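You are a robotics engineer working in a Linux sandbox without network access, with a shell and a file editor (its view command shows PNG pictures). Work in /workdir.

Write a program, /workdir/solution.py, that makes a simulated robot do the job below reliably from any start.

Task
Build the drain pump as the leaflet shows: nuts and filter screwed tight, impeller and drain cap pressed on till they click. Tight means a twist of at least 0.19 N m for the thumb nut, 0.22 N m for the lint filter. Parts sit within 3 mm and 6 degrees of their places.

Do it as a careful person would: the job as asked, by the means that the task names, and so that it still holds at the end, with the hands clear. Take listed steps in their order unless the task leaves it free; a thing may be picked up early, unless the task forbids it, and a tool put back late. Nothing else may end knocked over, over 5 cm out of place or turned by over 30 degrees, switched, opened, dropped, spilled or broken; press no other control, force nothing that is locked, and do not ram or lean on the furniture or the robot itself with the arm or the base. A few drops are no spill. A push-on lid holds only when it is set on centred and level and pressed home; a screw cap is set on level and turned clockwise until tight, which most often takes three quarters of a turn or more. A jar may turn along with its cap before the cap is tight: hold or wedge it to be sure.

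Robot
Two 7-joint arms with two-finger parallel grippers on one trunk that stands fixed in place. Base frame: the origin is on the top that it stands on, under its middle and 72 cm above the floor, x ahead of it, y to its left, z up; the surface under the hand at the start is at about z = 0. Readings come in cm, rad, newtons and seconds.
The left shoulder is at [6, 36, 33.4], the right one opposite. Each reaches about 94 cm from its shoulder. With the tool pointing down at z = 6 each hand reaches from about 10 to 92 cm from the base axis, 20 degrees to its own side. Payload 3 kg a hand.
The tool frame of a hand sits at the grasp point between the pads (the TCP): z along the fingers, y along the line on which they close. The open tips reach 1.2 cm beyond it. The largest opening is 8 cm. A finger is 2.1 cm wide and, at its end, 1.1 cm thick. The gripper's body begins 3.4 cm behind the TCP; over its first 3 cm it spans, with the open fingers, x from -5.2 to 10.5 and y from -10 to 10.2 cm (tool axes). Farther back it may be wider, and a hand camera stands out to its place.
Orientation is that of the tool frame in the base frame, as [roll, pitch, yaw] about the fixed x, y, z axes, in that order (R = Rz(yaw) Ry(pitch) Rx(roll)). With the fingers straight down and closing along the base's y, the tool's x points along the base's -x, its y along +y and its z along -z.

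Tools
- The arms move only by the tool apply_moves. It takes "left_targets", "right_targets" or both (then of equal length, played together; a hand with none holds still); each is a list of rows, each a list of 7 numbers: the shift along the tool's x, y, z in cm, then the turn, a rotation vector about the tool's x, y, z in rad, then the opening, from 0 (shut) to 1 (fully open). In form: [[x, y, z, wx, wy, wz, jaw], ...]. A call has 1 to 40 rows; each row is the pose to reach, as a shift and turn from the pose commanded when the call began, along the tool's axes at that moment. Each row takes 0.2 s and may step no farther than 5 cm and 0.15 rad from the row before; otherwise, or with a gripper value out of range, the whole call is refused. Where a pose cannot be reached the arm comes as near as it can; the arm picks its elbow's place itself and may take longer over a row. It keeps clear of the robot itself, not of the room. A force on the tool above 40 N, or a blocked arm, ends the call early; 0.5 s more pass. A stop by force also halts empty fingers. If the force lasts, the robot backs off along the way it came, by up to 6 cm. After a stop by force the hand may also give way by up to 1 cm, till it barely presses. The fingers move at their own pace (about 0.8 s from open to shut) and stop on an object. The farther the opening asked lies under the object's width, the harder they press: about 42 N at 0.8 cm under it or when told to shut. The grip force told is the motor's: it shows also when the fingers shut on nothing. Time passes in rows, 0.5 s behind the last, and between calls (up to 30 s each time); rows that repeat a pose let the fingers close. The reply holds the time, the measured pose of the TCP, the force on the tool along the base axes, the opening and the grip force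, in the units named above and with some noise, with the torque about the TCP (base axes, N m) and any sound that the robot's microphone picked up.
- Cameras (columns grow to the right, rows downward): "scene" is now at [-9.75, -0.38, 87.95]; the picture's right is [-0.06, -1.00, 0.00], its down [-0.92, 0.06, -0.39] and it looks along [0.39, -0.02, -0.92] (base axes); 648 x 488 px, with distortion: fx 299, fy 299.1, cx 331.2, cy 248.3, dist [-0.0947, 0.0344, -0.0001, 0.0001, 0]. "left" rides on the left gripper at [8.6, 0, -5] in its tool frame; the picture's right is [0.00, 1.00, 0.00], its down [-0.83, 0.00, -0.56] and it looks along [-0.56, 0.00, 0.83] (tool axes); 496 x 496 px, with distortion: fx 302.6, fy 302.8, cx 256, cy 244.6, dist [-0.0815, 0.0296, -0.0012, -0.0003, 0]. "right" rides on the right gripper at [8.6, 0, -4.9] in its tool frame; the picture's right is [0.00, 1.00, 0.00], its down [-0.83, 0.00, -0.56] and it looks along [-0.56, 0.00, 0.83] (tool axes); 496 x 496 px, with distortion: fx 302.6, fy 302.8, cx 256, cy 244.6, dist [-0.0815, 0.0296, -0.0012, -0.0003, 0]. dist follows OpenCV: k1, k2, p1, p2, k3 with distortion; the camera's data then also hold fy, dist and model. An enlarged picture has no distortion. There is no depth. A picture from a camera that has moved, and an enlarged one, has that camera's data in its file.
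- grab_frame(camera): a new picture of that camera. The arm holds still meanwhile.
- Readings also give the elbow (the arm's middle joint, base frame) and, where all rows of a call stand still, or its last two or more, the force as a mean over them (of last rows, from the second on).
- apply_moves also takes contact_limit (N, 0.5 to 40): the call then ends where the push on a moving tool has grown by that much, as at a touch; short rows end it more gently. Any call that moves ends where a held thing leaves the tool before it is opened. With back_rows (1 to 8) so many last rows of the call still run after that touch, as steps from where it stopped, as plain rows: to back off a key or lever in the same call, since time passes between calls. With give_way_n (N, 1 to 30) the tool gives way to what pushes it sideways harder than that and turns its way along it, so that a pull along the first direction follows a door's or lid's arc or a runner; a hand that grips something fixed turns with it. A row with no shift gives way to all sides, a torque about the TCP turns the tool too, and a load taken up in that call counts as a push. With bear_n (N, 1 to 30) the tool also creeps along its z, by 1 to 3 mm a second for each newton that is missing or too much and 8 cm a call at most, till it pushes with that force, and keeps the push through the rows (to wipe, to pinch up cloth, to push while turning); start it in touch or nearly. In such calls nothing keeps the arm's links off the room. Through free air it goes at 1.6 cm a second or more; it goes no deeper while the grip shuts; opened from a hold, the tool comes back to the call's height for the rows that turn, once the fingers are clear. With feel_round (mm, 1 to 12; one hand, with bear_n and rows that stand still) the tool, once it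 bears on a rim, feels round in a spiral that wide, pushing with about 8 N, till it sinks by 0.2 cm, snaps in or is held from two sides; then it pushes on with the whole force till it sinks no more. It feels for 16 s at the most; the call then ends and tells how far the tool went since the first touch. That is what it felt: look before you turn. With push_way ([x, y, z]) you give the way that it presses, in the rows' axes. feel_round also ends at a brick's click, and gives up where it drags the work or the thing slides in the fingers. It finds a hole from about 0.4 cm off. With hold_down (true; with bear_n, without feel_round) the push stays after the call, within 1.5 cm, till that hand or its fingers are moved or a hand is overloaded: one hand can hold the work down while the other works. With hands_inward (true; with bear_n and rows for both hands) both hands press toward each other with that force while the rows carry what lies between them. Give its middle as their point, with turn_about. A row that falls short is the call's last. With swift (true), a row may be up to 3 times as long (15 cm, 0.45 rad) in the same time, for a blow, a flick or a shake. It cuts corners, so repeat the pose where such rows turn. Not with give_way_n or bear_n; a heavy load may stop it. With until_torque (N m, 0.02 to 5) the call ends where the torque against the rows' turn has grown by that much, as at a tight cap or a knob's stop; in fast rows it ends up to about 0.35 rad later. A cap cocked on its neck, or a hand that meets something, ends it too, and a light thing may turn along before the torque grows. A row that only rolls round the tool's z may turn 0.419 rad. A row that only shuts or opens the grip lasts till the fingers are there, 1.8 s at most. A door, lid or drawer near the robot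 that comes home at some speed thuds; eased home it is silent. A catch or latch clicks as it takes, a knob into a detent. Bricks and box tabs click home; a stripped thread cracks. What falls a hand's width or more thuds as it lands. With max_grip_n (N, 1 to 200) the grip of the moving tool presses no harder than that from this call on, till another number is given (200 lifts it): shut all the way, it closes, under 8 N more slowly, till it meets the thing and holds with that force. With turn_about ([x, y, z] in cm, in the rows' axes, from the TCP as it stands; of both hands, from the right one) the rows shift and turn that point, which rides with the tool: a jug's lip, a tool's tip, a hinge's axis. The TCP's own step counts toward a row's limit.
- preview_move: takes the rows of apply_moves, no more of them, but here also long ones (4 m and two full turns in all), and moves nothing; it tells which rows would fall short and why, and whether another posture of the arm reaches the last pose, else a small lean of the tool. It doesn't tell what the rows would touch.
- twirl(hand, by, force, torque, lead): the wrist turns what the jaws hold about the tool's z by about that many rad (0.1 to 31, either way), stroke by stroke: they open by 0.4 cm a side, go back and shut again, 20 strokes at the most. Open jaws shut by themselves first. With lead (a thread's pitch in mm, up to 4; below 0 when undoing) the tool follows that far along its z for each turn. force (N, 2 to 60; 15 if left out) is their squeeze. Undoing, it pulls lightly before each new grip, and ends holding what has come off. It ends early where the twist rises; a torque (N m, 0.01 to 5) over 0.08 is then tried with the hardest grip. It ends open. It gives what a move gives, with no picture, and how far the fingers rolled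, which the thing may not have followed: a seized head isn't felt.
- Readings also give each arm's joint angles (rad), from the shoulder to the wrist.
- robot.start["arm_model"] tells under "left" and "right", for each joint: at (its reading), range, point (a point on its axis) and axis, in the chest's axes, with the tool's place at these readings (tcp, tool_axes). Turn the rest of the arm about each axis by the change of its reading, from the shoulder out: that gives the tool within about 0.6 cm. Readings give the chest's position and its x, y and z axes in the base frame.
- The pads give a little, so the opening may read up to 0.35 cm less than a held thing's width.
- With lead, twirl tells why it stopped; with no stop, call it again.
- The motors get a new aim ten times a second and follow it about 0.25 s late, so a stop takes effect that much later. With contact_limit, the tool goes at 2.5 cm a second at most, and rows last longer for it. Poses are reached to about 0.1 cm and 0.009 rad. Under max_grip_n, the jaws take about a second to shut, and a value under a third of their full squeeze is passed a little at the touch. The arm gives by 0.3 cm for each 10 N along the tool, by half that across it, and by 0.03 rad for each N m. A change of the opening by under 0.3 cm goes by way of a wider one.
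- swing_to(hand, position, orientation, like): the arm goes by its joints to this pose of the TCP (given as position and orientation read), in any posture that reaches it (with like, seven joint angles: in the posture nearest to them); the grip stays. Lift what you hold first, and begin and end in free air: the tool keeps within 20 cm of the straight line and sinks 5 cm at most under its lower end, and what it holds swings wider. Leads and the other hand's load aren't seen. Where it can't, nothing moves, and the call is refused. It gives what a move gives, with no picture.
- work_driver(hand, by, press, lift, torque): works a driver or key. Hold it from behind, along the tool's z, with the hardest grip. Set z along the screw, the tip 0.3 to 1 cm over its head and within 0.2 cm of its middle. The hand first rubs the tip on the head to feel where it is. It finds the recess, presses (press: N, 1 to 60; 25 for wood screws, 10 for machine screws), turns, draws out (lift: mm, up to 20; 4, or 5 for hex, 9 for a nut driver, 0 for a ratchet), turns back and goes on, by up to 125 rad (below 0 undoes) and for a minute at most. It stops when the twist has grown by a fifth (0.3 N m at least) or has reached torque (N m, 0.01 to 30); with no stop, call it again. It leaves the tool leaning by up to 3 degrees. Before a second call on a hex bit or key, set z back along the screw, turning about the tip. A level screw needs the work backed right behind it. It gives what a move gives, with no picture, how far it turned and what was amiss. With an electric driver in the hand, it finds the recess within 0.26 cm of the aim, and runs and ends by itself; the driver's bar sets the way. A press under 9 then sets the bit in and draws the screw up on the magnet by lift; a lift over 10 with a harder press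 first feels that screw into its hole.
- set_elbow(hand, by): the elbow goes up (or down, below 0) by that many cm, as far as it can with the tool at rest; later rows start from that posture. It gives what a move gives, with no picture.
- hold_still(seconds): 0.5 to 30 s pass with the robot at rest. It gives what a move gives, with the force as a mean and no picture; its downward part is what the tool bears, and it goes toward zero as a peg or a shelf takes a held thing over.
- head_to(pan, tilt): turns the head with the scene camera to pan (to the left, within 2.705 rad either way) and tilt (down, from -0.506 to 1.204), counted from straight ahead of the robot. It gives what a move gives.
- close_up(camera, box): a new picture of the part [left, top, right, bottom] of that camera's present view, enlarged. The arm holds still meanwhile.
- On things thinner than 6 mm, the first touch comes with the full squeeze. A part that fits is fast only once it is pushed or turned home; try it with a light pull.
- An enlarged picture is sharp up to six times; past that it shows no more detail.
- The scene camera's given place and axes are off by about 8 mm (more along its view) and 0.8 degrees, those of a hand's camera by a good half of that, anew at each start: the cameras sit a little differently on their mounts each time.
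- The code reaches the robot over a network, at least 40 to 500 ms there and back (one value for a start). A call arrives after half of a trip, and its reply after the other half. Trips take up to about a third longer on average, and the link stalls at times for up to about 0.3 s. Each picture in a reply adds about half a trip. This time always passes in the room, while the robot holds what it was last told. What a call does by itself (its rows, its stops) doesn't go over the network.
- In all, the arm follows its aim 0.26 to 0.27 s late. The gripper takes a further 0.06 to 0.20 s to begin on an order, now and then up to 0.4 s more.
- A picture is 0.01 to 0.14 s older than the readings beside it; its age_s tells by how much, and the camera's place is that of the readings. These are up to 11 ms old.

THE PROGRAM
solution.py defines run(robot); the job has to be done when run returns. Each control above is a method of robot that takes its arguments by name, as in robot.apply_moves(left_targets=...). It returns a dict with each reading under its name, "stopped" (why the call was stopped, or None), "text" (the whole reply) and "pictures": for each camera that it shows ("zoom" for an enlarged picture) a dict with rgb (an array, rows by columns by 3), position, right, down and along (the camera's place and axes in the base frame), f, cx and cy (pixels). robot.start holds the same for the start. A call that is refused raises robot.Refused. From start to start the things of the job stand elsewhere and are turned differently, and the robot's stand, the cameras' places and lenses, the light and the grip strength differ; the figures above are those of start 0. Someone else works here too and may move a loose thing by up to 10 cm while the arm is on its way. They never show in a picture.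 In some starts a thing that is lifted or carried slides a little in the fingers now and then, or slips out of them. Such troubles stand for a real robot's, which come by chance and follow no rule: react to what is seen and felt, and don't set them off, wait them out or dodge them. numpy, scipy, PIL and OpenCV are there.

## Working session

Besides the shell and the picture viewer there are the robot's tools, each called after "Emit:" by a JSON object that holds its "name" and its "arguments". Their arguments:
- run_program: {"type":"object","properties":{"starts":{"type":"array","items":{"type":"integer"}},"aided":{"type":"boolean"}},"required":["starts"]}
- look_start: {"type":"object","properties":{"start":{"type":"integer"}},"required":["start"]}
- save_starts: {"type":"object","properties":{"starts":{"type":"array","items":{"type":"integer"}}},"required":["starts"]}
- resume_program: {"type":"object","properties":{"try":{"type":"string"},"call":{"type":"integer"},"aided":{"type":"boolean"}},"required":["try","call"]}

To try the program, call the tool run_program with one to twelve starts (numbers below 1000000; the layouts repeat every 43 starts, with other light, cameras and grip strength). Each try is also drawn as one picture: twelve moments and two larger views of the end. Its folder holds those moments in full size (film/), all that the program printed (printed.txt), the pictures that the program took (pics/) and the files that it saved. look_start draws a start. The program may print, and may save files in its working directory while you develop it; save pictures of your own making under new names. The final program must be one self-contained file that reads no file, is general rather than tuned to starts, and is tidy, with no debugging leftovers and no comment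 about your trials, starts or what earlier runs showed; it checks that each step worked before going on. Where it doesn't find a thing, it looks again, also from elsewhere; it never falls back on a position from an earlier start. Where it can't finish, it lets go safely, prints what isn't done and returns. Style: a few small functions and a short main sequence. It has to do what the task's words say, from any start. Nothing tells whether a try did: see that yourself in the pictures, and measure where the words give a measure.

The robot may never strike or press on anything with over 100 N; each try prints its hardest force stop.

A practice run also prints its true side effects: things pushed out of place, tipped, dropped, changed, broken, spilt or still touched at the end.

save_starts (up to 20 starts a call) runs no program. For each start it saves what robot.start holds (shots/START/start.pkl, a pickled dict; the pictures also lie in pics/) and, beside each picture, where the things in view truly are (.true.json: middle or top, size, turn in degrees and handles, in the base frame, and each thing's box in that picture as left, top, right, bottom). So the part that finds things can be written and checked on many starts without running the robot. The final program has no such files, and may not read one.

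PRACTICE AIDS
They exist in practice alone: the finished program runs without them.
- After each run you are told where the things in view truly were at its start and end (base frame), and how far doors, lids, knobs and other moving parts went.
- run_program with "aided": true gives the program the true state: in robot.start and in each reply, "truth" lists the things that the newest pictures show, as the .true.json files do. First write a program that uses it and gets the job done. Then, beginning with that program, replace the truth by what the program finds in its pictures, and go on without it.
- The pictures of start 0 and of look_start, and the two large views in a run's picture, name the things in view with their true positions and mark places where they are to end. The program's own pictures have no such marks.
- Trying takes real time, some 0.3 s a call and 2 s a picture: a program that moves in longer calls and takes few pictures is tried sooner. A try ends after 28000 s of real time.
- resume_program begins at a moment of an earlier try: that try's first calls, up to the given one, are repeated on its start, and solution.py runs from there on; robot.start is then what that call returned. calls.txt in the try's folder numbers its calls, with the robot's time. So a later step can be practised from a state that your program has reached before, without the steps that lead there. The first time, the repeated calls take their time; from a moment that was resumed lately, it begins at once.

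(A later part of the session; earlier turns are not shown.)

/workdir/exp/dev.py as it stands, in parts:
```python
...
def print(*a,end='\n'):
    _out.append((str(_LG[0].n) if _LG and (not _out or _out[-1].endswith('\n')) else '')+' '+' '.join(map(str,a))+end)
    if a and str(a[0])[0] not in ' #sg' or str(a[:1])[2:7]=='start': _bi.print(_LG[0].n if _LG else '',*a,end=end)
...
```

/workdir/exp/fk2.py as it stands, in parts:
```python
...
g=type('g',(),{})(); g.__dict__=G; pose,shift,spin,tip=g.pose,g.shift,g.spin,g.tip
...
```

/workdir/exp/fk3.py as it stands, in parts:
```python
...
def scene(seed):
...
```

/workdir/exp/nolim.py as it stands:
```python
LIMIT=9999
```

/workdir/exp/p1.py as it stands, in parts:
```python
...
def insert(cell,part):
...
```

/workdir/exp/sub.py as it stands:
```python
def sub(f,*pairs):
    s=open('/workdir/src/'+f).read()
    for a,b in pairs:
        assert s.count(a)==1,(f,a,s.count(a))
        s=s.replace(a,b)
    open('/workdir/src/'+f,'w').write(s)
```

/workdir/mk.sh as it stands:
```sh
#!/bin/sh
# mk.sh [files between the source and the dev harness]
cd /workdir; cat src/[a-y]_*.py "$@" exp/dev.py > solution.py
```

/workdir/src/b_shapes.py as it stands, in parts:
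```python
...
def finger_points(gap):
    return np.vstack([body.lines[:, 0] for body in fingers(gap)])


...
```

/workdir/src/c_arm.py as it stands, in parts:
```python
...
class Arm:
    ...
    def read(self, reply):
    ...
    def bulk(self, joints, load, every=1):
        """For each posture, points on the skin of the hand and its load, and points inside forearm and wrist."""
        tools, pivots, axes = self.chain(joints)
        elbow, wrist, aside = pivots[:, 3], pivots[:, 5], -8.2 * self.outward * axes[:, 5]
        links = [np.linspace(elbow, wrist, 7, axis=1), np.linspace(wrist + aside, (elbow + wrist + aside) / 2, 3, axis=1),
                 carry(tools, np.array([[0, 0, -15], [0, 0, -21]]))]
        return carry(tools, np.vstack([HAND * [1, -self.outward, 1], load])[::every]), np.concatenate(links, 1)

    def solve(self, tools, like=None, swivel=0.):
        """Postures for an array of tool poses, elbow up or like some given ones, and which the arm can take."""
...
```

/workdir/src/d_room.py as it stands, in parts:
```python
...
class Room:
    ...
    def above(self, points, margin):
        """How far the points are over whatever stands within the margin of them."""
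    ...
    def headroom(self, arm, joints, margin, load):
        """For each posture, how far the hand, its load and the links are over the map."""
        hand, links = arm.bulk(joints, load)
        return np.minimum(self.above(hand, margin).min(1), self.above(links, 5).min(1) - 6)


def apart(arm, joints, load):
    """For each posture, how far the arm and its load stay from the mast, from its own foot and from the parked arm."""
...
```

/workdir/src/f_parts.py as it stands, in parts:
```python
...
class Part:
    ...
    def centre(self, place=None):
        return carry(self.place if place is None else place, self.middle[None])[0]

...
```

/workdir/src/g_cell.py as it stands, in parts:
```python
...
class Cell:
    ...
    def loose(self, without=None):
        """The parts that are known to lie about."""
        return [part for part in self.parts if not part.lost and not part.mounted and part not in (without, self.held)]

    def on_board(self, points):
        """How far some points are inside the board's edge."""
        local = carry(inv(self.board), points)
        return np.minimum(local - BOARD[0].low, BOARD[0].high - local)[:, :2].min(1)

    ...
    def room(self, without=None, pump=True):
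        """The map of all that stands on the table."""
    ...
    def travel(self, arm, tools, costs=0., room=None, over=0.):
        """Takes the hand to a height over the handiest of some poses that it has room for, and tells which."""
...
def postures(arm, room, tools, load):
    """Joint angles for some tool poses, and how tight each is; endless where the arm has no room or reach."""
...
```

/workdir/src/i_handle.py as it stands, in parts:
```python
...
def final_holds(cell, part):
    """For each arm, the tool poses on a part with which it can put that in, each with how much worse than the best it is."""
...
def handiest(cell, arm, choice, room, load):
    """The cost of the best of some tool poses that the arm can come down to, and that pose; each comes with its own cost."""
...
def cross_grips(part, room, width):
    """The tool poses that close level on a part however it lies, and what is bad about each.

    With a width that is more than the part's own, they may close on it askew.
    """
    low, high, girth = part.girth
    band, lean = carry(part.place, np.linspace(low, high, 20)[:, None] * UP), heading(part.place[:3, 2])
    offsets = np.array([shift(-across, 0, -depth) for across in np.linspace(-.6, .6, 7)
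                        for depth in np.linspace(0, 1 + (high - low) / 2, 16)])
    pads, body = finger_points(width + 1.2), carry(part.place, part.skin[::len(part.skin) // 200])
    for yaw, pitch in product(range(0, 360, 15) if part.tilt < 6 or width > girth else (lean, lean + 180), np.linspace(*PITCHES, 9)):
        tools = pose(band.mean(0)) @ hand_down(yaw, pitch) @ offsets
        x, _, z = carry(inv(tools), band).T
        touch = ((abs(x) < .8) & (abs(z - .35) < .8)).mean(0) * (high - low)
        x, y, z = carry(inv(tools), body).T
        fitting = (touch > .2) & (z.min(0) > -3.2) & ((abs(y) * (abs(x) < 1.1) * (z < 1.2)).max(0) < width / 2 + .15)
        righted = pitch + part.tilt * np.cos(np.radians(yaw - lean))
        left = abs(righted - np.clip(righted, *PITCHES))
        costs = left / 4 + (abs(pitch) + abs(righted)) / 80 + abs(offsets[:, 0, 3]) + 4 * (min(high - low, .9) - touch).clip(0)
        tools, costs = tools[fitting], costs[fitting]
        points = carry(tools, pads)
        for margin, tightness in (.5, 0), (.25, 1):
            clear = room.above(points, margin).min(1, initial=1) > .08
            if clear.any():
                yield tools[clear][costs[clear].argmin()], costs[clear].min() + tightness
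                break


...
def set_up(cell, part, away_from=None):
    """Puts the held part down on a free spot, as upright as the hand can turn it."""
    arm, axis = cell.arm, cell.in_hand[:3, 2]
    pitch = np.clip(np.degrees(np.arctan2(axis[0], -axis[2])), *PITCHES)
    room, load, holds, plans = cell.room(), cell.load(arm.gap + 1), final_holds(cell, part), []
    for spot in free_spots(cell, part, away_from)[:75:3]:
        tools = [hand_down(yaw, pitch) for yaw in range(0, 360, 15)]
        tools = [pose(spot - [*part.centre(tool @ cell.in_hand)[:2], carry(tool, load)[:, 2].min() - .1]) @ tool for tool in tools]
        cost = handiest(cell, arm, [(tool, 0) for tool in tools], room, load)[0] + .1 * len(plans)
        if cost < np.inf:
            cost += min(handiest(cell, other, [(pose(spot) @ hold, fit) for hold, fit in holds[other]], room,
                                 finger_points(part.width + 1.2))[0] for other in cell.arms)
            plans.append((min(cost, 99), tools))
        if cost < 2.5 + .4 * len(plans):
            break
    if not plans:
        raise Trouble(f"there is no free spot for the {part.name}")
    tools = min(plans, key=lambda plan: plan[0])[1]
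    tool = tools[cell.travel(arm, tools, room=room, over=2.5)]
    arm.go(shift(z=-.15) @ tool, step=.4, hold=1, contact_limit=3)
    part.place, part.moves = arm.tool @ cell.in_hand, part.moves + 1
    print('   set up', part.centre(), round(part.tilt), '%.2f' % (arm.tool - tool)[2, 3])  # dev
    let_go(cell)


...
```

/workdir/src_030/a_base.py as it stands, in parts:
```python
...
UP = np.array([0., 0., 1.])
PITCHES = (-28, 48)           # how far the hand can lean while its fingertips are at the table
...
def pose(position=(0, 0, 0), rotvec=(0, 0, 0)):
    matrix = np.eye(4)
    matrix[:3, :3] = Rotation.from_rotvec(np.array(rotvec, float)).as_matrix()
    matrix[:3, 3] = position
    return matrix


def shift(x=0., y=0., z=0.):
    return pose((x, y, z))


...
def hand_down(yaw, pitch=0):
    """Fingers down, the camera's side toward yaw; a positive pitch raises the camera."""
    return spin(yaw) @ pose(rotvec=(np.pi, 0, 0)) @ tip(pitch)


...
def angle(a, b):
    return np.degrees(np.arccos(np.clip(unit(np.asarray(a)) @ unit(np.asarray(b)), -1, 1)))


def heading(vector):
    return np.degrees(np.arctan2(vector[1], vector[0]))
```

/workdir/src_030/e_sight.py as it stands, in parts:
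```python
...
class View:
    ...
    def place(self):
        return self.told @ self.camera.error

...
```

```bash
cd /workdir && cat src/e_sight.py src/h_find.py
```

```text
# ---------------------------------------------------------------- seeing

class Camera:
    """A camera, with the error of its mount as far as that is known."""

    def __init__(self, robot, name, arm=None):
        self.robot, self.name, self.arm, self.error = robot, name, arm, np.eye(4)
        self.lens = robot.start["pictures"][name]
        self.mount = inv(arm.tool) @ picture_pose(self.lens) if arm else picture_pose(self.lens)

    def aim(self, pan):
        """Turns the head down at the table."""
        self.robot.head_to(pan=pan, tilt=1.166)
        self.mount = picture_pose(self.robot.grab_frame(camera=self.name)["pictures"][self.name])

    def look(self, point, radius):
        """An enlarged picture of what lies within the radius of a point."""
        lens, size = self.lens, np.array(self.lens["rgb"].shape[1::-1])
        local = carry(inv(self.arm.tool @ self.mount if self.arm else self.mount), np.array([point]))[0]
        ray = local[:2] / local[2]
        middle = ray * (1 + lens["dist"][0] * min(ray @ ray, 1)) * lens["f"] + (lens["cx"], lens["cy"])
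        half = size / 2 * np.clip(2 * radius * lens["f"] / local[2] / size.min(), 1 / 6, 1)
        middle = np.clip(middle, half, size - half)
        reply = self.robot.close_up(camera=self.name, box=np.r_[middle - half, middle + half].astype(int).tolist())
        return View(reply["pictures"]["zoom"], self)


def picture_pose(picture):
    return pose(picture["position"], rotvec(np.column_stack([picture[key] for key in ("right", "down", "along")])))


class View:
    """A picture, the place it was taken from, and the fingers that show in it."""

    def __init__(self, picture, camera):
        self.camera, self.told = camera, picture_pose(picture)
        self.f, self.middle = picture["f"], np.array([picture["cx"], picture["cy"]])
        self.rgb = cv2.GaussianBlur(picture["rgb"].astype(np.float32), (0, 0), 1.)
        self.tone = 16 * np.sqrt(self.rgb + 4)
        self.size = np.array(self.rgb.shape[1::-1])
        self.screens = moved(fingers(camera.arm.gap), camera.arm.tool) if camera.arm else []

    @property
    def place(self):
        return self.told @ self.camera.error

    def pixels(self, points):
        local = carry(inv(self.place), points)
        return local[..., :2] / local[..., 2:] * self.f + self.middle

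    def shows(self, points):
        pixels = self.pixels(points)
        return ((pixels > 3) & (pixels < self.size - 4)).all(-1)

    def colours(self, points):
        pixels = self.pixels(points)
        return np.log(lookup(self.rgb, pixels[..., 1], pixels[..., 0]) + 4)

    def ground(self, pixels, height):
        """Where the rays through some pixels meet a level plane."""
        rays = np.insert((pixels - self.middle) / self.f, 2, 1, axis=-1) @ self.place[:3, :3].T
        return self.place[:3, 3] + rays * (height - self.place[2, 3]) / rays[..., 2:]

    def outline(self, shape, place, others=()):
        """The edges of a shape that show: their points in its frame, their pixels and their normals."""
        eye = self.place[:3, 3]
        edges = np.vstack([body.edges(carry(inv(place), eye[None])[0]) for body in shape])
        points, pixels = carry(place, edges[:, 0]), self.pixels(carry(place, edges[:, 0]))
        shown = self.shows(points)
        for body in shape:
            shown[shown] = ~body.hides(edges[shown, 0], carry(inv(place), eye[None])[0])
        for body in [*others, *self.screens]:
            shown[shown] = ~body.hides(points[shown], eye)
        along = unit(self.pixels(carry(place, edges[:, 0] + .01 * edges[:, 1])) - pixels)
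        return edges[shown, 0], pixels[shown], along[shown, ::-1] * (1, -1)

    def steps(self, pixels, normals, reach):
        """How far along each normal the nearest good edge lies, and how strong it is."""
        ticks = np.arange(-np.ceil(reach) - 1, np.ceil(reach) + 1.1, .5)
        spots = pixels[:, None] + normals[:, None] * ticks[:, None]
        profile = sum(cv2.remap(self.tone, (spots + side * normals[:, None, ::-1] * (1, -1)).astype(np.float32), None,
                                cv2.INTER_LINEAR, borderMode=cv2.BORDER_REPLICATE) for side in (-2, 0, 2)) / 3
        slope = norm(profile[:, 2:] - profile[:, :-2])
        left, here, right = slope[:, :-2], slope[:, 1:-1], slope[:, 2:]
        merit = ((here > left) & (here >= right)) * np.minimum(here, 12) * np.exp(-(ticks[2:-2] / reach) ** 2)
        best = np.arange(len(pixels)), merit.argmax(1)
        offset = ticks[2:-2][best[1]] + (left - right)[best] / np.minimum(4 * (left + right - 2 * here)[best], -1e-6)
        return np.clip(offset, -reach - 1, reach + 1), np.where(merit[best] > 0, here[best], 0)

    def grain(self, scale, low, high):
        """The edge direction in a window, as its doubled angle, at a scale of so many cells a pixel."""
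        frame = np.array([[scale, 0, -low[0] * scale], [0, scale, -low[1] * scale]])
        window = cv2.warpAffine(cv2.GaussianBlur(self.tone, (0, 0), .4 / scale), frame,
                                tuple(((high - low) * scale).astype(int)), borderMode=cv2.BORDER_REPLICATE)
        slope = cv2.Sobel(window, -1, 1, 0, scale=.25) + 1j * cv2.Sobel(window, -1, 0, 1, scale=.25)
        doubled = (slope ** 2).sum(2) / ((abs(slope) ** 2).sum(2) + 30)
        return cv2.GaussianBlur(np.dstack([doubled.real, doubled.imag]).astype(np.float32), (0, 0), .8)


def match(view, shape, places, reach, others=()):
    """Slides the shape in each of some places over the picture; gives the places where it fits best first."""
    middle = skin(shape).mean(0)
    radius = norm(skin(shape) - middle).max()
    centres = carry(np.array(places), middle[None])[:, 0]
    per_cm = view.f / carry(inv(view.place), centres)[:, 2].mean()
    scale, spots = min(1, (9 + 20 / radius) / per_cm), view.pixels(centres)
    half, slide = int(1.3 * radius * per_cm * scale), int(reach * per_cm * scale) + 1
    low = spots.min(0) - (half + slide + 1) / scale
    grain = view.grain(scale, low, spots.max(0) + (half + slide + 3) / scale)
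    found = []
    for place, centre, spot in zip(places, centres, spots):
        _, pixels, normals = view.outline(shape, place, others)
        cell = np.round((spot - low) * scale).astype(int)
        cells = np.clip(np.round((pixels - low) * scale).astype(int) - cell + half, 0, 2 * half)
        pattern = np.zeros((2 * half + 1, 2 * half + 1, 2), np.float32)
        pattern[cells[:, 1], cells[:, 0]] = np.c_[normals[:, 0] ** 2 - normals[:, 1] ** 2, 2 * normals.prod(1)]
        x, y = cell - half - slide
        window = grain[y:y + 2 * (half + slide) + 1, x:x + 2 * (half + slide) + 1]
        _, score, _, best = cv2.minMaxLoc(cv2.matchTemplate(window, pattern, cv2.TM_CCORR))
        moved = view.ground(spot + (np.array(best) - slide) / scale, centre[2]) - centre
        found.append((score / (norm(pattern).sum() + 20), pose(moved) @ place))
    return [place for _, place in sorted(found, key=lambda entry: -entry[0])]


def refine(views, shape, place, play, others=(), reach=.25, camera=None, axes=np.eye(4)):
    """Fits the shape's edges to the pictures; gives its place and the share of its edges that were seen.

    play: how far it may be off along and about the axes.  With a camera, its mount is fitted too.
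    """
    play = np.r_[play, [.5, .5, .8, .012, .012, .012] if camera else []] + 1e-9
    start, error, middle = place, camera and camera.error, carry(place, skin(shape).mean(0)[None])[0]
    frame = pose(middle, rotvec(axes))

    def apply(change):
        if camera:
            camera.error = error @ pose(change[6:9], change[9:])
        return frame @ pose(change[:3], change[3:6]) @ inv(frame) @ start

    def misses(change, seen):
        trial = apply(change)
        return np.concatenate([((view.pixels(carry(trial, points)) - pixels) * normals).sum(1) / span
                               for view, points, pixels, normals, span in seen])

    change = np.zeros(len(play))
    for within in reach * np.array([1, .7, .5, .35, .25, .2]):
        place, seen, strength = apply(change), [], []
        for view in views:
            points, pixels, normals = view.outline(shape, place, others)
            span = max(1.5, within * view.f / norm(view.place[:3, 3] - middle))
            if len(points) > 12:
                offsets, strong = view.steps(pixels, normals, span)
                seen.append((view, points, pixels + normals * offsets[:, None], normals, span))
                strength.append(np.clip((strong - 1) / 4, 0, 1))
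        if not seen:
            return start, 0.
        miss, strength = misses(change, seen), np.concatenate(strength)
        slope = np.array([misses(change + 1e-4 * step, seen) - miss for step in np.eye(len(play))]).T * 1e4
        step = 0 * change
        for _ in range(6):
            weight = strength / (1 + (4 * (miss + slope @ step)) ** 2)
            normal = slope.T @ (slope * weight[:, None]) + np.diag(play ** -2)
            step = -np.linalg.solve(normal, slope.T @ (weight * miss) + change / play ** 2)
        change = change + step
    return apply(change), (strength / (1 + (2 * (miss + slope @ step)) ** 4)).sum() / (len(miss) + 5)


def calibrate(views, motor):
    """Finds the motor, and the error of the camera's mount, from pictures of it taken from several sides."""
    camera, others = views[0].camera, moved(COILS, motor)
    rough = [match(view, MOTOR, [motor @ spin(yaw) for yaw in range(-6, 7, 2)], 3, others)[0] for view in views]
    marks = np.array([[0, 0, 7], [0, ROD, 15], [0, -ROD, 15], [7, 8, 1], [7, -8, 1], [-5, 8, 1], [-5, -8, 1]])
    aims = [view.pixels(carry(refine([view], MOTOR, place, [1, 1, 1, .02, .02, .03], moved(COILS, place), reach=.5)[0], marks))
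            for view, place in zip(views, rough)]

    def misses(x):
        camera.error = pose(x[3:6], x[6:])
        place = shift(*x[:2]) @ motor @ spin(x[2])
        return np.concatenate([(view.pixels(carry(place, marks)) - aim).ravel() for view, aim in zip(views, aims)] + [
            x[3:] / [.2, .2, .3, .005, .005, .005]])

    best = optimize.least_squares(misses, np.zeros(9), loss="soft_l1").x
    misses(best)
    motor = shift(*best[:2]) @ motor @ spin(best[2])
    return refine(views, MOTOR, motor, [.3, .3, .05, .002, .002, .02], moved(COILS, motor), .3, camera)



# ---------------------------------------------------------------- finding things

def find_motor(views, guesses, reach, shape=MOTOR, camera=None):
    """The motor's place near one of some guesses, and how well it fits."""
    motor = match(views[0], shape, guesses, reach)[0]
    motor = match(views[0], shape, [motor @ spin(yaw) for yaw in range(-9, 10, 3)], 1.5, moved(COILS, motor))[0]
    return refine(views, shape, motor, [1, 1, 0, 0, 0, .05], moved(COILS, motor), .8, camera)


def likeness(cell, view, colour):
    """How like a colour each pixel is, once the light on the table is allowed for."""
    table = view.ground(np.mgrid[0:1:30j, 0:1:30j].reshape(2, -1).T * view.size, 0)
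    table = table[table[:, 0] <= max(48, np.percentile(table[:, 0], 20))]
    light = np.median(view.colours(table) - np.log(np.where(cell.on_board(table)[:, None] > 0, BLUE, WOOD) + 4), 0)
    red, green, blue = (np.log(view.rgb + 4) - light - np.log(np.add(colour, 4))).transpose(2, 0, 1)
    return np.exp(-((red + green + blue) / 2.4) ** 2 - ((red - green) / .12) ** 2 - ((blue - green) / .2) ** 2)


def find_leaflet(cell, view):
    """The leaflet's place: where a strip of paper as wide as it stands on the table."""
    spots, paper = np.mgrid[48:70, -35:36, 0:1].reshape(3, -1).T, likeness(cell, view, PAPER)
    strips = spots[:, None] + np.outer(np.linspace(-20.5, 20.5, 30), (0, 1, 0))
    shares = np.array([(lookup(paper, *view.pixels(strips + (x, 0, z)).T[::-1]) * view.shows(strips + (x, 0, z)).T).mean(0)
                       for x, z in ((-9.3, .8), (-8.8, 2.2), (-8.2, 4), (-11.2, 0), (-12.2, 0))])
    return refine([view], LEAFLET, pose(spots[((1, 1, 1, -1, -1) @ shares).argmax()]), [2, 2, 0, 0, 0, .1], reach=2)[0]


def survey(cell):
    """Finds the motor, the board and the leaflet with the scene camera, and gives its pictures of the table."""
    for pan in 0, .3, -.3:
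        cell.scene.aim(pan)
        views = [cell.scene.look((33, y, 0), 22) for y in (0, 33, -33)]
        guesses = [shift(x, y, 1) for x in (22, 30, 38) for y in range(-24, 25, 8)]
        cell.motor, score = find_motor(views, guesses, 5, camera=cell.scene)
        print('   survey %.2f' % score)  # dev
        if score > .5:
            board = match(views[0], BOARD + RAILS + CUP, [cell.motor], 10)[0]
            cell.board = refine(views, BOARD + RAILS + CUP, board, [1, 1, 0, 0, 0, .05], reach=1)[0]
            cell.leaflet = find_leaflet(cell, cell.scene.look((58, 0, 0), 38))
            return views
    raise Trouble("the motor is not to be seen")


def look_from(cell, arm, point, distance, radius, yaw=None, pitches=(0, 20, -15, 40)):
    """A hand camera's picture of a point, with the camera's side toward yaw if it can be."""
    turns = np.array([(around, pitch) for pitch in pitches for around in range(0, 360, 15)])
    tools = [pose(point) @ hand_down(*turn) @ shift(z=-distance) for turn in turns]
    costs = abs(turns[:, 1] - pitches[0]) / 20 + (0 if yaw is None else abs((turns[:, 0] - yaw + 180) % 360 - 180) / 15)
    cell.travel(arm, tools, costs)
    return cell.cameras[arm].look(point, radius)


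def calibrate_hand(cell, arm):
    for distance in 20, 24:
        views = [look_from(cell, arm, cell.motor[:3, 3] + 7 * UP, distance, 11, yaw, (pitch, 10))
                 for yaw, pitch in ((90, 0), (180, 25), (270, 0))]
        motor, score = calibrate(views, cell.motor)
        print('   calib', arm.side, '%.2f' % score, motor[:3, 3], '%.2f' % heading(motor[:3, 0]))  # dev
        if score > .45:
            cell.motor = motor
            return
        cell.cameras[arm].error = np.eye(4)
        refind_motor(cell, arm)
    raise Trouble(f"the {arm.side} camera does not make out the motor")


def refind_motor(cell, arm):
    """Looks for the motor afresh, for it stands loose and may have been pushed or turned."""
    for yaw, enough in (90, .5), (270, .47), (180, .43), (0, .38):
        view = look_from(cell, arm, cell.motor[:3, 3] + 7 * UP, 26, 19, yaw)
        for reach, turns in (1, [0]), (11, range(-40, 41, 8)):
            motor, score = find_motor([view], [cell.motor @ spin(turn) for turn in turns], reach, cell.pump())
            print('   refind %.2f' % score, motor[:3, 3], '%.2f' % heading(motor[:3, 0]))  # dev
            if score > enough:
                cell.motor = motor
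                return
    raise Trouble("the motor is not to be seen")


def surroundings(cell, part, spot, reach):
    """The bodies within reach of a spot that may hide some of a part."""
    near = [other for other in cell.loose(part) if norm(other.centre() - spot) < reach + other.radius]
    pump = moved(cell.pump(part) + COILS, cell.motor) if norm(spot - cell.motor[:3, 3]) < reach + 15 else []
    return moved(BOARD, cell.board) + pump + [body for other in near for body in moved(other.shape, other.place)]


def promise(cell, part, view, spots):
    """How likely it is that what shows at some spots is a part that lies about, and not something known."""
    eye, pixels = view.place[:3, 3], view.pixels(spots)
    free = (spots[:, 0] > 2) & (spots[:, 0] < cell.leaflet[0, 3] + 4) & (norm(abs(spots[:, :2]) - (6, 36)) > 9)
    free &= norm(spots[:, :2]) > 9.5
    free &= ~LEAFLET[0].moved(cell.leaflet).hides(view.ground(pixels, 0), eye)
    for body in surroundings(cell, part, UP, 99) + view.screens:
        free[free] = ~body.hides(spots[free], eye)
    for other in cell.loose(part):
        free &= norm(view.ground(pixels, other.centre()[2]) - other.centre()) > other.girth[2] / 2 + .3
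    doubtful = MOTOR[1].moved(cell.motor).hides(view.ground(pixels, 1), eye)
    for arm in cell.arms:
        if arm is not view.camera.arm:
            doubtful |= (norm(np.cross(arm.links() - eye, unit(spots - eye)[:, None])) < 7.5).any(1)
    return free * np.where(doubtful, .25, 1)


def sightings(cell, part, views):
    """The spots in some views that stand out by a part's colour, each with its view, the plainest first."""
    found, kept = [], []
    for view in views:
        like = likeness(cell, view, part.colour)
        size = .25 * part.girth[2] * view.f / norm(view.place[:3, 3] - view.ground(view.middle, 0))
        blobs = cv2.GaussianBlur(like, (0, 0), size) - cv2.GaussianBlur(like, (0, 0), 2.5 * size)
        peaks = (blobs == ndimage.maximum_filter(blobs, int(5 * size))) & (blobs > .03)
        pixels = np.argwhere(peaks)[:, ::-1]
        spots = view.ground(pixels, 1 + np.mean(part.girth[:2]))
        room = (np.minimum(pixels, view.size - pixels).min(1) / size - 1).clip(0, 4) / 4
        found += zip(blobs[peaks] * room * promise(cell, part, view, spots), spots, [view] * len(spots))
    for strength, spot, view in sorted(found, key=lambda entry: -entry[0]):
        if strength > .01 and all(norm(spot - other) > 1.5 for other, _ in kept):
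            kept.append((spot, view))
    return kept


def resting(part, spot, floor, tilt):
    """The places in which a part may lie over a spot."""
    places = []
    for azimuth in range(0, 360, 20) if tilt % 180 else [0]:
        for turn in range(0, part.period, 45 if tilt % 180 else 15):
            place = spin(azimuth) @ tip(tilt) @ spin(turn)
            place = shift(*(spot - part.centre(place))[:2]) @ place
            places.append(shift(z=floor - carry(place, part.skin)[:, 2].min()) @ place)
    return places


def buried(cell, part, place):
    """The share of a part that would be in or under the pump."""
    points = carry(place, part.skin[::len(part.skin) // 40])
    return np.any([body.hides(points, points[0] + 99 * UP) for body in moved(cell.pump(part) + COILS, cell.motor)], 0).mean()


def polish(cell, part, views, place):
    """Fits a part to some views from nearly the right place; one that stands level is put on its floor."""
    others, turn = surroundings(cell, part, part.centre(place), 6), .2 * (part.period > 1)
    place, score = refine(views, part.shape, place, [.5, .5, .3, .15, .15, turn], others, .3)
    if norm(place[:3, 3] - cell.motor[:3, 3]) < 14 and buried(cell, part, place) > .4:
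        return place, 0.
    if angle(place[:3, 2], UP) > 90 and part.two_sided:
        place = place @ pose(2 * part.middle) @ tip(180)
    if angle(place[:3, 2], UP) < 7:
        foot = carry(place, part.skin[part.skin[:, 2] < .02]) * (1, 1, 0)
        height = part.middle[2] - np.percentile(cell.ground().above(foot, 0), 10)
        if part.centre(place)[2] > height + 3:
            return place, score
        level = pose(views[0].ground(views[0].pixels(part.centre(place)[None])[0], height) - part.middle)
        level, level_score = refine(views, part.shape, level @ spin(heading(place[:3, 0])), [.5, .5, .01, 0, 0, turn], others, .3)
        if level_score > score - .08 or angle(place[:3, 2], UP) < 4:
            return level, level_score
    return place, score


def locate(cell, part, views, spot, reach, tilts):
    """How a part lies within reach of a spot, with one of some tilts, and how well that fits the views."""
    others, fits = surroundings(cell, part, spot, reach + 4), []
    floors = np.unique(np.round(-cell.ground().above(ball(spot, reach) * (1, 1, 0), 0), 1))
    for tilt in tilts:
        for floor in np.unique(floors[[0, -1] if tilt % 180 == 0 else [len(floors) // 2]]):
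            for place in match(views[0], part.shape, resting(part, spot, floor, tilt), reach, others)[:2]:
                if tilt % 180 or part.period > 1:
                    centre, rolls = pose(part.centre(place)), (-15, 0, 15) if tilt % 180 and part.period > 1 else (0,)
                    turned = [centre @ spin(turn) @ inv(centre) @ place @ spin(roll) for turn in range(-9, 10, 3) for roll in rolls]
                    place = match(views[0], part.shape, turned, .5, others)[0]
                place, _ = refine(views[:1], part.shape, place, [.5, .5, .05, .15, .15, .2 * (part.period > 1)], others, .3)
                fits.append(polish(cell, part, views, place))
    return max(fits, key=lambda fit: fit[1])


def make_out(cell, part, views, spot, reach):
    """Like locate, but for any way of lying."""
    fits = [polish(cell, part, views, part.place)]
    for tilts in (0,) if part.two_sided else (0, 180), (20, *part.lies):
        fits.append(locate(cell, part, views, spot, reach, tilts))
        place, score = max(fits, key=lambda fit: fit[1])
        if score > part.plain and not 5 < angle(place[:3, 2], UP) < 175:
            break
    return place, score


def candidates(cell, part, views, tilts, count):
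    """The places at which a part may show in some views, each with its merit, the best first."""
    fits = []
    for spot, view in sightings(cell, part, views)[:count]:
        place, score = locate(cell, part, [view], spot, 1 + part.girth[2] / 3, tilts)
        score *= promise(cell, part, view, part.centre(place)[None])[0] ** .15
        fits.append((place, score - .04 * len(fits)))
        if score > part.plain:
            break
    return sorted(fits, key=lambda fit: -fit[1])


def note_parts(cell, views):
    """Notes where the parts lie: first those that stand upright, then the others.  The rotor, much like a nut, is last."""
    for upright, enough in (True, .56), (False, .42):
        for part in sorted(cell.parts, key=lambda part: part.shape is ROTOR):
            fits = part.lost and candidates(cell, part, views, (0,) if upright else (20, 180, *part.lies), 4)
            if fits and fits[0][1] > enough:
                part.place, part.lost = fits[0][0], False
                print('   noted', part.name, '%.2f' % fits[0][1], part.centre(), round(part.tilt))  # dev


def lookouts(cell, spot):
    """Sets of pictures: from the head around a spot, then of the whole table, then from the hands, piece by piece."""
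    cell.park()
    yield [cell.scene.look(spot, 14)]
    yield [cell.scene.look((x, y, 0), 15) for x in (22, 44) for y in range(-48, 49, 24)]
    pieces = np.array([spot * [1, 1, 0], *product((17, 33, 49), range(-54, 55, 18), [0])])
    hidden = (abs(pieces[:, 1]) > 50) & (pieces[:, 0] < 40)
    for piece in pieces[np.argsort(np.minimum(norm(pieces - spot), np.where(hidden, 15, 999)), kind="stable")]:
        try:
            yield [look_from(cell, cell.nearer_arm(piece), piece, 27, 15, heading(piece - cell.motor[:3, 3]))]
        except Trouble as trouble:
            print("Cannot look there:", trouble)


def prepare(cell):
    """Gets to know the workplace and the errors of the cameras."""
    cell.clear_the_view()
    views, seen = survey(cell), cell.motor
    for arm in sorted(cell.arms, key=lambda arm: arm is cell.nearer_arm(seen[:3, 3])):
        calibrate_hand(cell, arm)
    error = cell.motor @ inv(seen)
    cell.scene.error = inv(views[0].told) @ error @ views[0].place
    cell.board, cell.leaflet = error @ cell.board, error @ cell.leaflet
    note_parts(cell, views)
```

```bash
cd /workdir && cat exp/fk3.py; cat fk.sh; cat exp/why.py; ls exp; cat /tmp/b.py
```

```text
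"""random placements of one part with the kinematic fake: python3 exp/fk3.py first last [v]"""
import sys,time; A=sys.argv[1:]
exec(open('/workdir/exp/fk2.py').read().split("for n in args:")[0])
np.set_printoptions(precision=1,suppress=True,linewidth=170)
def scene(seed):
    rng=np.random.default_rng(seed); os.chdir('/workdir'); f=Fake(int(rng.choice([0,1,2,3,4,7,9,10,12,16,19]))); os.chdir('/tmp/fk')
    G['_out'].clear(); G['_LG'].clear(); lg=G['_Log'](f); G['_LG'].append(lg); cell=g.Cell(lg); survey(cell); cell.clear_the_view()
    k=int(rng.integers(11)); part=cell.parts[k]
    for p in cell.parts[:k]: p.mounted=True; p.lost=False
    for p in cell.parts[k+1:]:
        if p.lost: p.place=shift(50,cell.motor[1,3]+45-3*cell.parts.index(p)); p.lost=False
    part.lost=True; room=cell.room(part)
    while 1:
        spot=np.array([rng.uniform(11,54),cell.motor[1,3]+rng.uniform(-38,38),0])
        if rng.random()<.25: spot[:2]=np.array([6,36*rng.choice([-1,1])])+rng.uniform(12.3,24)*spin(rng.uniform(-70,70))[:2,0]
        tilt=rng.choice([0,0,0]+([180,part.lies[0],part.lies[0]] if part.lies else []))
        floor=float(cell.on_board(spot[None])[0]>0); P=g.resting(part,spot,floor,tilt); P=P[rng.integers(len(P))]
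        pts=g.carry(P,part.skin)
        if abs(spot[1]-cell.motor[1,3])<40 and spot[0]>11 and g.norm(abs(pts[:,:2])-(6,36)).min()>9.3 and -.01<room.above(pts,.5).min() and abs(cell.on_board(spot[None])[0])>part.girth[2]/2: break
    part.place,part.lost=P,False
    return cell,part,spot,tilt
if __name__=='__main__':
  _p=G['_bi'].print
  for seed in (map(int,A[0].split(",")) if "," in A[0] else range(int(A[0]),int(A[1]))):
    cell,part,spot,tilt=scene(seed); t=time.time(); c0=cell.robot.clock
    try: g.pick_up(cell,part); g.put_in(cell,part); g.let_go(cell); cell.park(); res='ok'
    except (g.Trouble,g.Missing) as e: res='FAIL '+str(e)
    grips=[' '.join(l.split()[-3:]) for l in G['_out'] if ' near ' in l]
    print(seed,res,part.name,spot[:2],'rel',(spot-cell.motor[:3,3])[:2],'r%.0f'%g.norm(abs(spot[:2])-(6,36)),'t',tilt,'az%d'%g.heading(part.place[:3,2]),len(grips),'%ds'%(cell.robot.clock-c0),'%ds'%(time.time()-t),grips if res!='ok' else '',flush=True)
    if len(A)>2: print(''.join(G['_out']))
#!/bin/sh
# fk.sh "layouts A" "layouts B"
cd /workdir; ./mk.sh exp/nolim.py; export OMP_NUM_THREADS=1
python3 exp/fk2.py $1 > /tmp/f1.txt 2>&1 &
python3 exp/fk2.py $2 > /tmp/f2.txt 2>&1; wait
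cat /tmp/f1.txt /tmp/f2.txt | sed 's/^[0-9]* //' | uniq -c | cut -c1-200 | head -${3:-60}

_route=route; _seen=[]
def route(arm,room,tool,joints,load,over,lowest):
    w=_route(arm,room,tool,joints,load,over,lowest)
    if w is None and not (_seen and norm((_seen[-1]-tool)[:3,3])<8):
        ups, downs = ladder(arm, room, arm.tool, arm.joints, load), ladder(arm, room, tool, joints, load)
        ac=np.linspace(ups[-1][1],downs[-1][1],30); _seen.append(tool)
        def bad(t,q,L):
            o=[]
            for sl in 0,.4,.9:
                T=raised(t,HEIGHTS[min(len(L),len(HEIGHTS)-1)],sl); p,f=arm.solve(T[None],q); o.append('%d q4 %.2f h%.1f a%.1f'%(f[0],p[0,3],room.headroom(arm,p,.25,load)[0],apart(arm,p,load)[0]))
            return o
        print('NOROUTE',arm.side,arm.tool[:3,3],arm.joints,'->',tool[:3,3],joints,'over %.0f'%over,'ups',HEIGHTS[len(ups)-1],'downs',HEIGHTS[len(downs)-1],'head %.1f'%room.headroom(arm,ac,1.,load).min(),'apart %.1f'%apart(arm,ac,load).min(),apart(arm,ac,load).argmin(),bad(tool,joints,downs) if len(downs)<20 else '', bad(arm.tool,arm.joints,ups) if len(ups)<20 else '')
    return w
cal_008.pkl
cal_013.pkl
cal_016.pkl
capscan.py
d1.py
dbg_grip.py
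dbg_route.py
depth.py
depth2.py
dev.py
ds.py
e1.py
e10.py
e11.py
e12.py
e13.py
e14.py
e2.py
e3.py
e4.py
e5.py
e6.py
e7.py
e8.py
e9.py
fake.py
fitdim.py
fk1.py
fk2.py
fk3.py
last_sol.py
lean.py
lg.py
lib0.py
m_calib.py
m_hous.py
m_hous2.py
m_motor.py
m_motor2.py
m_side.py
meas.py
meet.py
mkset.py
mont.py
nolim.py
p1.py
p2.py
p3.py
p4.py
p_hous.pkl
p_motor.pkl
res.py
s1.py
s2.py
s3.py
s4.py
s5.py
s6.py
s7.py
s8.py
s9.py
scene_err.pkl
sk.py
skip.py
state.py
stops.py
sub.py
sv.py
sweep.py
t1.py
t10.py
t11.py
t2.py
t3.py
t4.py
t5.py
t6.py
t7.py
t8.py
t9.py
truthy.py
v1.py
v2.py
v3.py
v4.py
v5.py
v6.py
why.py
import sys; sys.argv=['x','0','0']; exec(open('/workdir/exp/fk3.py').read().split("if __name__")[0])
for seed in 42,114:
    cell,part,spot,tilt=scene(seed); room=cell.room(part); print(part.place[:3,3],cell.on_board(spot[None]),cell.leaflet[:3,3])
    ch=list(g.cross_grips(part,room,5.8)); print(len(ch))
    H=g.final_holds(cell,part)
    for arm in cell.arms:
        T=np.array([part.place@h for h,c in H[arm]]).reshape(-1,4,4); print(arm.side,len(T),len(T) and np.isfinite(g.postures(arm,room,T,g.finger_points(7))[1]).sum(), len(ch) and np.isfinite(g.postures(arm,room,np.array([t for t,c in ch]),g.finger_points(7))[1]).sum())
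```

```bash
cd /workdir && cp -r src src_031pre && cat > /tmp/b.py <<'E'
import sys; sys.argv=['x','0','0']; exec(open('/workdir/exp/fk3.py').read().split("if __name__")[0])
for seed in 42,114:
    cell,part,spot,tilt=scene(seed); room=cell.room(part); print(part.place[:3,3],cell.on_board(spot[None]),cell.leaflet[:3,3],cell.motor[:3,3])
    print([(p.name,p.centre().round(1)) for p in cell.loose(part)])
    H=g.final_holds(cell,part)
    for arm in cell.arms:
        T=np.array([part.place@h for h,c in H[arm]]).reshape(-1,4,4)
        if not len(T): continue
        q,ok=arm.solve(T); load=g.finger_points(7)
        hand,links=arm.bulk(q,load)
        print(arm.side,len(T),ok.sum(),'apart',g.apart(arm,q,load).max())
        print(' hand',room.above(hand[:,:len(g.HAND)],.25).min(1).round(2)[::4])
        print(' fing',room.above(hand[:,len(g.HAND):],.25).min(1).round(2)[::4])
        print(' links',(room.above(links,5).min(1)-6).round(2)[::4])
E
OMP_NUM_THREADS=1 python3 /tmp/b.py
```

```text
[53.  21.8  0. ] [-13.] [57.1 -6.4  0. ] [25.5  2.   1. ]
[('filter', array([ 19.1, -24. ,   4.6])), ('drain cap', array([42. ,  0.6,  0.9]))]
left 72 60 apart 15.026948303716267
 hand [-93.5 -93.5 -94.5 -94.5 -94.5 -94.5 -94.5 -94.5 -14.3 -18.7 -21.9 -94.5 -94.5 -94.9 -94.9 -94.6 -94.5 -93.5]
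 fing [-0.1 -0.1 -0.1 -0.1 -0.1 -0.1 -0.1 -0.1 -0.1 -0.1 -0.1 -0.1 -0.1 -0.1 -0.1 -0.1 -0.1 -0.1]
 links [10.2 10.2 10.2 10.2 10.2 10.2 10.2 10.2 10.2 10.2 10.2 10.2 10.2 10.2 10.2 10.2 10.2 10.2]
right 72 60 apart 16.766334586564078
 hand [-93.5 -93.5 -94.5 -94.6 -94.9 -94.9 -94.5 -94.5 -12.5 -17.6 -21.9 -94.5 -94.5 -94.5 -94.5 -94.5 -94.5 -93.5]
 fing [-0.1 -0.1 -0.1 -0.1 -0.1 -0.1 -0.1 -0.1 -0.1 -0.1 -0.1 -0.1 -0.1 -0.1 -0.1 -0.1 -0.1 -0.1]
 links [5.3 5.3 5.3 5.3 5.3 5.3 5.3 5.3 5.3 5.3 5.3 5.3 5.3 5.3 5.3 5.3 5.3 5.3]
[24.6 49.7  0. ] [-6.7] [61.7  2.1  0. ] [30.5 12.   1. ]
[('filter', array([ 38.8, -17.1,   4.6])), ('drain cap', array([ 26.9, -21.5,   1. ]))]
left 72 0 apart -1.6451476683148751
 hand [3.3 3.3 3.5 3.5 3.5 3.5 3.5 3.  2.7 2.5 2.8 3.  3.5 3.5 3.5 3.5 3.5 3.5]
 fing [-0.1 -0.1 -0.1 -0.1 -0.1 -0.1 -0.1 -0.1 -0.1 -0.1 -0.1 -0.1 -0.1 -0.1 -0.1 -0.1 -0.1 -0.1]
 links [10.2 10.2 10.2 10.2 10.2 10.2 10.2 10.2 10.2 10.2 10.2 10.2 10.2 10.2 10.2 10.2 10.2 10.2]
right 72 0 apart -7.47923397776173
 hand [-24.5 -23.3 -22.3 -23.  -23.1 -22.  -23.6 -24.4 -24.3 -24.5 -23.3 -22.3 -20.6 -20.2 -22.  -23.6 -24.4 -24.3]
 fing [-23.4 -23.2 -22.6 -21.7 -21.9 -22.9 -23.7 -24.2 -24.3 -23.4 -23.2 -22.6 -21.7 -21.9 -22.9 -23.7 -24.2 -24.3]
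 links [-14.8 -14.8 -14.8 -14.8 -14.8 -14.8 -14.8 -14.8 -14.8 -14.8 -14.8 -14.8 -14.8 -14.8 -14.8 -14.8 -14.8 -14.8]
```

```bash
cd /workdir && cat exp/sub.py && cat > /tmp/e.py <<'E'
import sys; sys.path.insert(0,'/workdir/exp')
from sub import sub
sub('i_handle.py',
("fitting = (touch > .2) & (z.min(0) > -3.2) & ((abs(y) * (abs(x) < 1.1) * (z < 1.2)).max(0) < width / 2 + .15)",
 "between = (abs(y) * (abs(x) < 1.1) * (z < 1.2)).max(0) < width / 2 + .15\n        fitting = between & (touch > min(.2, .3 * (high - low))) & (z.min(0) > -3.2)"),
('''    """Puts the held part down on a free spot, as upright as the hand can turn it."""
    arm, axis = cell.arm, cell.in_hand[:3, 2]
    pitch = np.clip(np.degrees(np.arctan2(axis[0], -axis[2])), *PITCHES)
''','''    """Puts the held part down on a free spot, as upright as the hand can turn it, and with room for the next grip."""
    arm, axis, yaws = cell.arm, cell.in_hand[:3, 2], range(0, 360, 15)
    upright = np.degrees(np.arctan2(axis[0], -axis[2]))
    pitch = np.clip(upright, *PITCHES)
'''),
('''        tools = [hand_down(yaw, pitch) for yaw in range(0, 360, 15)]
''','''        tools, costs = [hand_down(yaw, pitch) for yaw in yaws], np.zeros(len(yaws))
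'''),
('''        cost = handiest(cell, arm, [(tool, 0) for tool in tools], room, load)[0] + .1 * len(plans)
''','''        if abs(upright - pitch) > 10:
            next_grips = [pose(spot + UP) @ hand_down(yaw, sum(PITCHES) - pitch) @ shift(z=-.7) for yaw in yaws]
            costs = postures(arm, room, np.array(next_grips), finger_points(part.girth[2] + 1.2))[1].clip(0, 20)
        cost = handiest(cell, arm, list(zip(tools, costs)), room, load)[0] + .1 * len(plans)
'''),
("plans.append((min(cost, 99), tools))","plans.append((min(cost, 99), tools, costs))"),
('''    tools = min(plans, key=lambda plan: plan[0])[1]
    tool = tools[cell.travel(arm, tools, room=room, over=2.5)]''','''    _, tools, costs = min(plans, key=lambda plan: plan[0])
    tool = tools[cell.travel(arm, tools, costs, room, over=2.5)]'''),
)
E
python3 /tmp/e.py; ./mk.sh exp/nolim.py; export OMP_NUM_THREADS=1; (python3 exp/fk3.py 16,114 0 > /tmp/g1.txt 2>&1 &  python3 exp/fk3.py 120 135 > /tmp/g2.txt 2>&1; wait); cat /tmp/g1.txt /tmp/g2.txt
```

```text
def sub(f,*pairs):
    s=open('/workdir/src/'+f).read()
    for a,b in pairs:
        assert s.count(a)==1,(f,a,s.count(a))
        s=s.replace(a,b)
    open('/workdir/src/'+f,'w').write(s)
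16 ok left nut [11.9 25.5] rel [-13.6  28.5] r12 t 180 az-75 3 105s 37s 
114 FAIL there is no room for the fingers at the green seal green seal [24.6 49.7] rel [-5.9 37.7] r23 t 0 az0 0 7s 28s []
120 ok filter [ 13.5 -16.9] rel [-17.  -18.9] r20 t 0 az0 2 67s 12s 
121 ok left nut [23.8 31.6] rel [-6.7 24.6] r18 t 0 az-120 2 63s 14s 
122 ok filter [ 20.3 -24.7] rel [-10.2 -36.7] r18 t 74 az0 2 67s 7s 
123 ok right nut [ 17.1 -17.3] rel [ -8.4 -19.3] r22 t 0 az90 2 78s 16s 
124 ok green seal [44.8 47.7] rel [14.3 35.7] r41 t 0 az153 2 81s 17s 
125 ok filter [ 22.7 -40.8] rel [ -7.8 -37.8] r17 t 0 az0 2 66s 12s 
126 ok rotor [15.4 26.1] rel [-15.1  24.1] r14 t 0 az149 2 85s 12s 
127 ok rotor [ 20.  -18.3] rel [ -5.5 -15.3] r23 t 92 az12 3 97s 44s 
128 ok right nut [16.6 14.8] rel [-13.9  32.8] r24 t 0 az90 2 80s 14s 
129 ok red seal [ 31.4 -33.1] rel [  0.9 -25.1] r26 t 0 az83 2 74s 25s 
130 ok red seal [ 30.6 -55.3] rel [  0.1 -37.3] r31 t 0 az-60 2 79s 22s 
131 ok right nut [ 19.7 -16.5] rel [ -5.8 -13.5] r24 t 0 az168 1 44s 5s 
132 ok bearing [23.5 49. ] rel [-7. 37.] r22 t 55 az82 2 83s 13s 
133 FAIL the drain cap does not stand up drain cap [ 33.  -13.6] rel [  7.5 -10.6] r35 t 90 az64 6 124s 75s ['left cross 105', 'left cross 0', 'left cross 15', 'left cross 15', 'left cross 15', 'left cross 15']
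134 ok drain cap [12.7 -1. ] rel [-17.8 -13. ] r36 t 90 az113 2 74s 26s 
```

```bash
cd /workdir && export OMP_NUM_THREADS=1; (python3 exp/fk3.py 133,133 0 v > /tmp/g1.txt 2>&1 &  cat > /tmp/b.py <<'E'
import sys; sys.argv=['x','0','0']; exec(open('/workdir/exp/fk3.py').read().split("if __name__")[0])
for seed in 114,:
    cell,part,spot,tilt=scene(seed); room=cell.room(part)
    ch=list(g.cross_grips(part,room,5.8)); print(len(ch)); T=np.array([t for t,c in ch])
    arm=cell.arms[0]; load=g.finger_points(7)
    q,ok=arm.solve(T); print(ok.sum())
    for t,j,o,a,h in zip(T,q,ok,g.apart(arm,q,load),room.headroom(arm,q,.25,load)):
        if abs(g.heading(t[:3,0]))%30<2: print(round(g.heading(t[:3,0])),round(g.angle(t[:3,2],-g.UP)),j.round(2),o,round(a,1),round(h,2))
    print(arm.limits.T)
E
python3 /tmp/b.py; wait); head -60 /tmp/g1.txt | cut -c1-170
```

```text
72
1
0 9 [-0.2  0.2 -0.3  3.1  0.2 -0.   2.5] False 0.7 0.1
0 1 [-0.7  0.3  0.   3.1 -0.  -0.3  2.5] False -1.8 0.11
0 10 [-0.9  0.4  0.1  3.1 -0.2 -0.6  2.5] False -4.2 0.09
150 9 [-1.   0.3  0.1  3.1 -0.3 -0.4 -1.1] False -2.5 0.1
150 1 [-0.6  0.3 -0.   3.1  0.  -0.3 -1.2] False -1.6 0.11
150 10 [-0.   0.3 -0.4  3.1  0.3 -0.1 -1.1] False 0.0 0.09
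180 9 [-0.9  0.4  0.1  3.1 -0.2 -0.5 -0.7] False -3.9 0.1
180 1 [-0.6  0.3 -0.   3.1  0.  -0.3 -0.6] False -1.5 0.11
180 10 [-0.2  0.2 -0.4  3.1 -0.1 -0.  -0.5] False 0.9 0.09
-120 9 [-0.5  0.4 -0.   3.2  0.1 -0.6  0.4] False -4.3 0.1
-120 1 [-0.7  0.3  0.   3.1 -0.  -0.3  0.4] False -1.5 0.11
-120 10 [-1.   0.2  0.2  3.1 -0.1  0.   0.4] False 1.1 0.09
-90 9 [-0.3  0.4 -0.1  3.1  0.2 -0.5  0.9] False -3.2 0.1
-90 1 [-0.7  0.3  0.   3.1 -0.  -0.3  0.9] False -1.5 0.11
-90 10 [-1.   0.3  0.5  3.   1.1  0.  -0.1] True 3.4 0.09
-30 9 [-0.1  0.3 -0.3  3.1  0.4 -0.1  1.9] False 0.0 0.1
-30 1 [-0.7  0.3  0.   3.1 -0.  -0.3  2. ] False -1.7 0.11
-30 10 [-1.1  0.4  0.1  3.1 -0.3 -0.4  2. ] False -2.6 0.09
[[-2.9 -1.7 -2.9  0.1 -2.9 -0.6 -3.6]
 [ 2.9  1.7  2.9  3.   2.9  3.1  2.1]]
133 FAIL the drain cap does not stand up drain cap [ 33.  -13.6] rel [  7.5 -10.6] r35 t 90 az64 6 124s 70s ['left cross 105', 'left cross 0', 'left cross 15', 'left cros
19    far 1.00 [ 33.  -13.6   1.9] 90
23    near 1.00 1.00 [ 33.  -13.6   1.9] 90 left cross 105
26    gap 2.8773867856549975 2.9773867856549976 False
31    set up [ 34. -22.   2.] 87 -0.15
37    far 1.00 [ 34.  -22.    1.9] 90
41    near 1.00 1.00 [ 34.  -22.    1.9] 90 left cross 0
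44    gap 1.7 1.8 False
49    set up [ 34.  -22.    2.2] 24 -0.15
55    far 1.00 [ 34. -22.   2.] 0
57    near 1.00 1.00 [ 34. -22.   2.] 0 left cross 15
60    gap 1.7 1.8 False
65    set up [ 34.  -22.    1.9] 0 -0.15
70    far 1.00 [ 34. -22.   2.] 0
72    near 1.00 1.00 [ 34. -22.   2.] 0 left cross 15
75    gap 1.7 1.8 False
80    set up [ 34.  -22.    1.9] 0 -0.15
85    far 1.00 [ 34. -22.   2.] 0
87    near 1.00 1.00 [ 34. -22.   2.] 0 left cross 15
90    gap 1.7 1.8 False
95    set up [ 34. -22.   2.] 0 -0.15
100    far 1.00 [ 34. -22.   2.] 0
102    near 1.00 1.00 [ 34. -22.   2.] 0 left cross 15
105    gap 1.7 1.8 False
110    set up [ 34. -22.   2.] 0 -0.15

133 FAIL the drain cap does not stand up drain cap [ 33.  -13.6] rel [  7.5 -10.6] r35 t 90 az64 6 124s 76s ['left cross 105', 'left cross 0', 'left cross 15', 'left cros
19    far 1.00 [ 33.  -13.6   1.9] 90
23    near 1.00 1.00 [ 33.  -13.6   1.9] 90 left cross 105
26    gap 2.8773867856549975 2.9773867856549976 False
31    set up [ 34. -22.   2.] 87 -0.15
37    far 1.00 [ 34.  -22.    1.9] 90
41    near 1.00 1.00 [ 34.  -22.    1.9] 90 left cross 0
44    gap 1.7 1.8 False
49    set up [ 34.  -22.    2.2] 24 -0.15
55    far 1.00 [ 34. -22.   2.] 0
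57    near 1.00 1.00 [ 34. -22.   2.] 0 left cross 15
60    gap 1.7 1.8 False
65    set up [ 34.  -22.    1.9] 0 -0.15
70    far 1.00 [ 34. -22.   2.] 0
72    near 1.00 1.00 [ 34. -22.   2.] 0 left cross 15
75    gap 1.7 1.8 False
80    set up [ 34.  -22.    1.9] 0 -0.15
85    far 1.00 [ 34. -22.   2.] 0
87    near 1.00 1.00 [ 34. -22.   2.] 0 left cross 15
90    gap 1.7 1.8 False
95    set up [ 34. -22.   2.] 0 -0.15
100    far 1.00 [ 34. -22.   2.] 0
102    near 1.00 1.00 [ 34. -22.   2.] 0 left cross 15
105    gap 1.7 1.8 False
110    set up [ 34. -22.   2.] 0 -0.15
```

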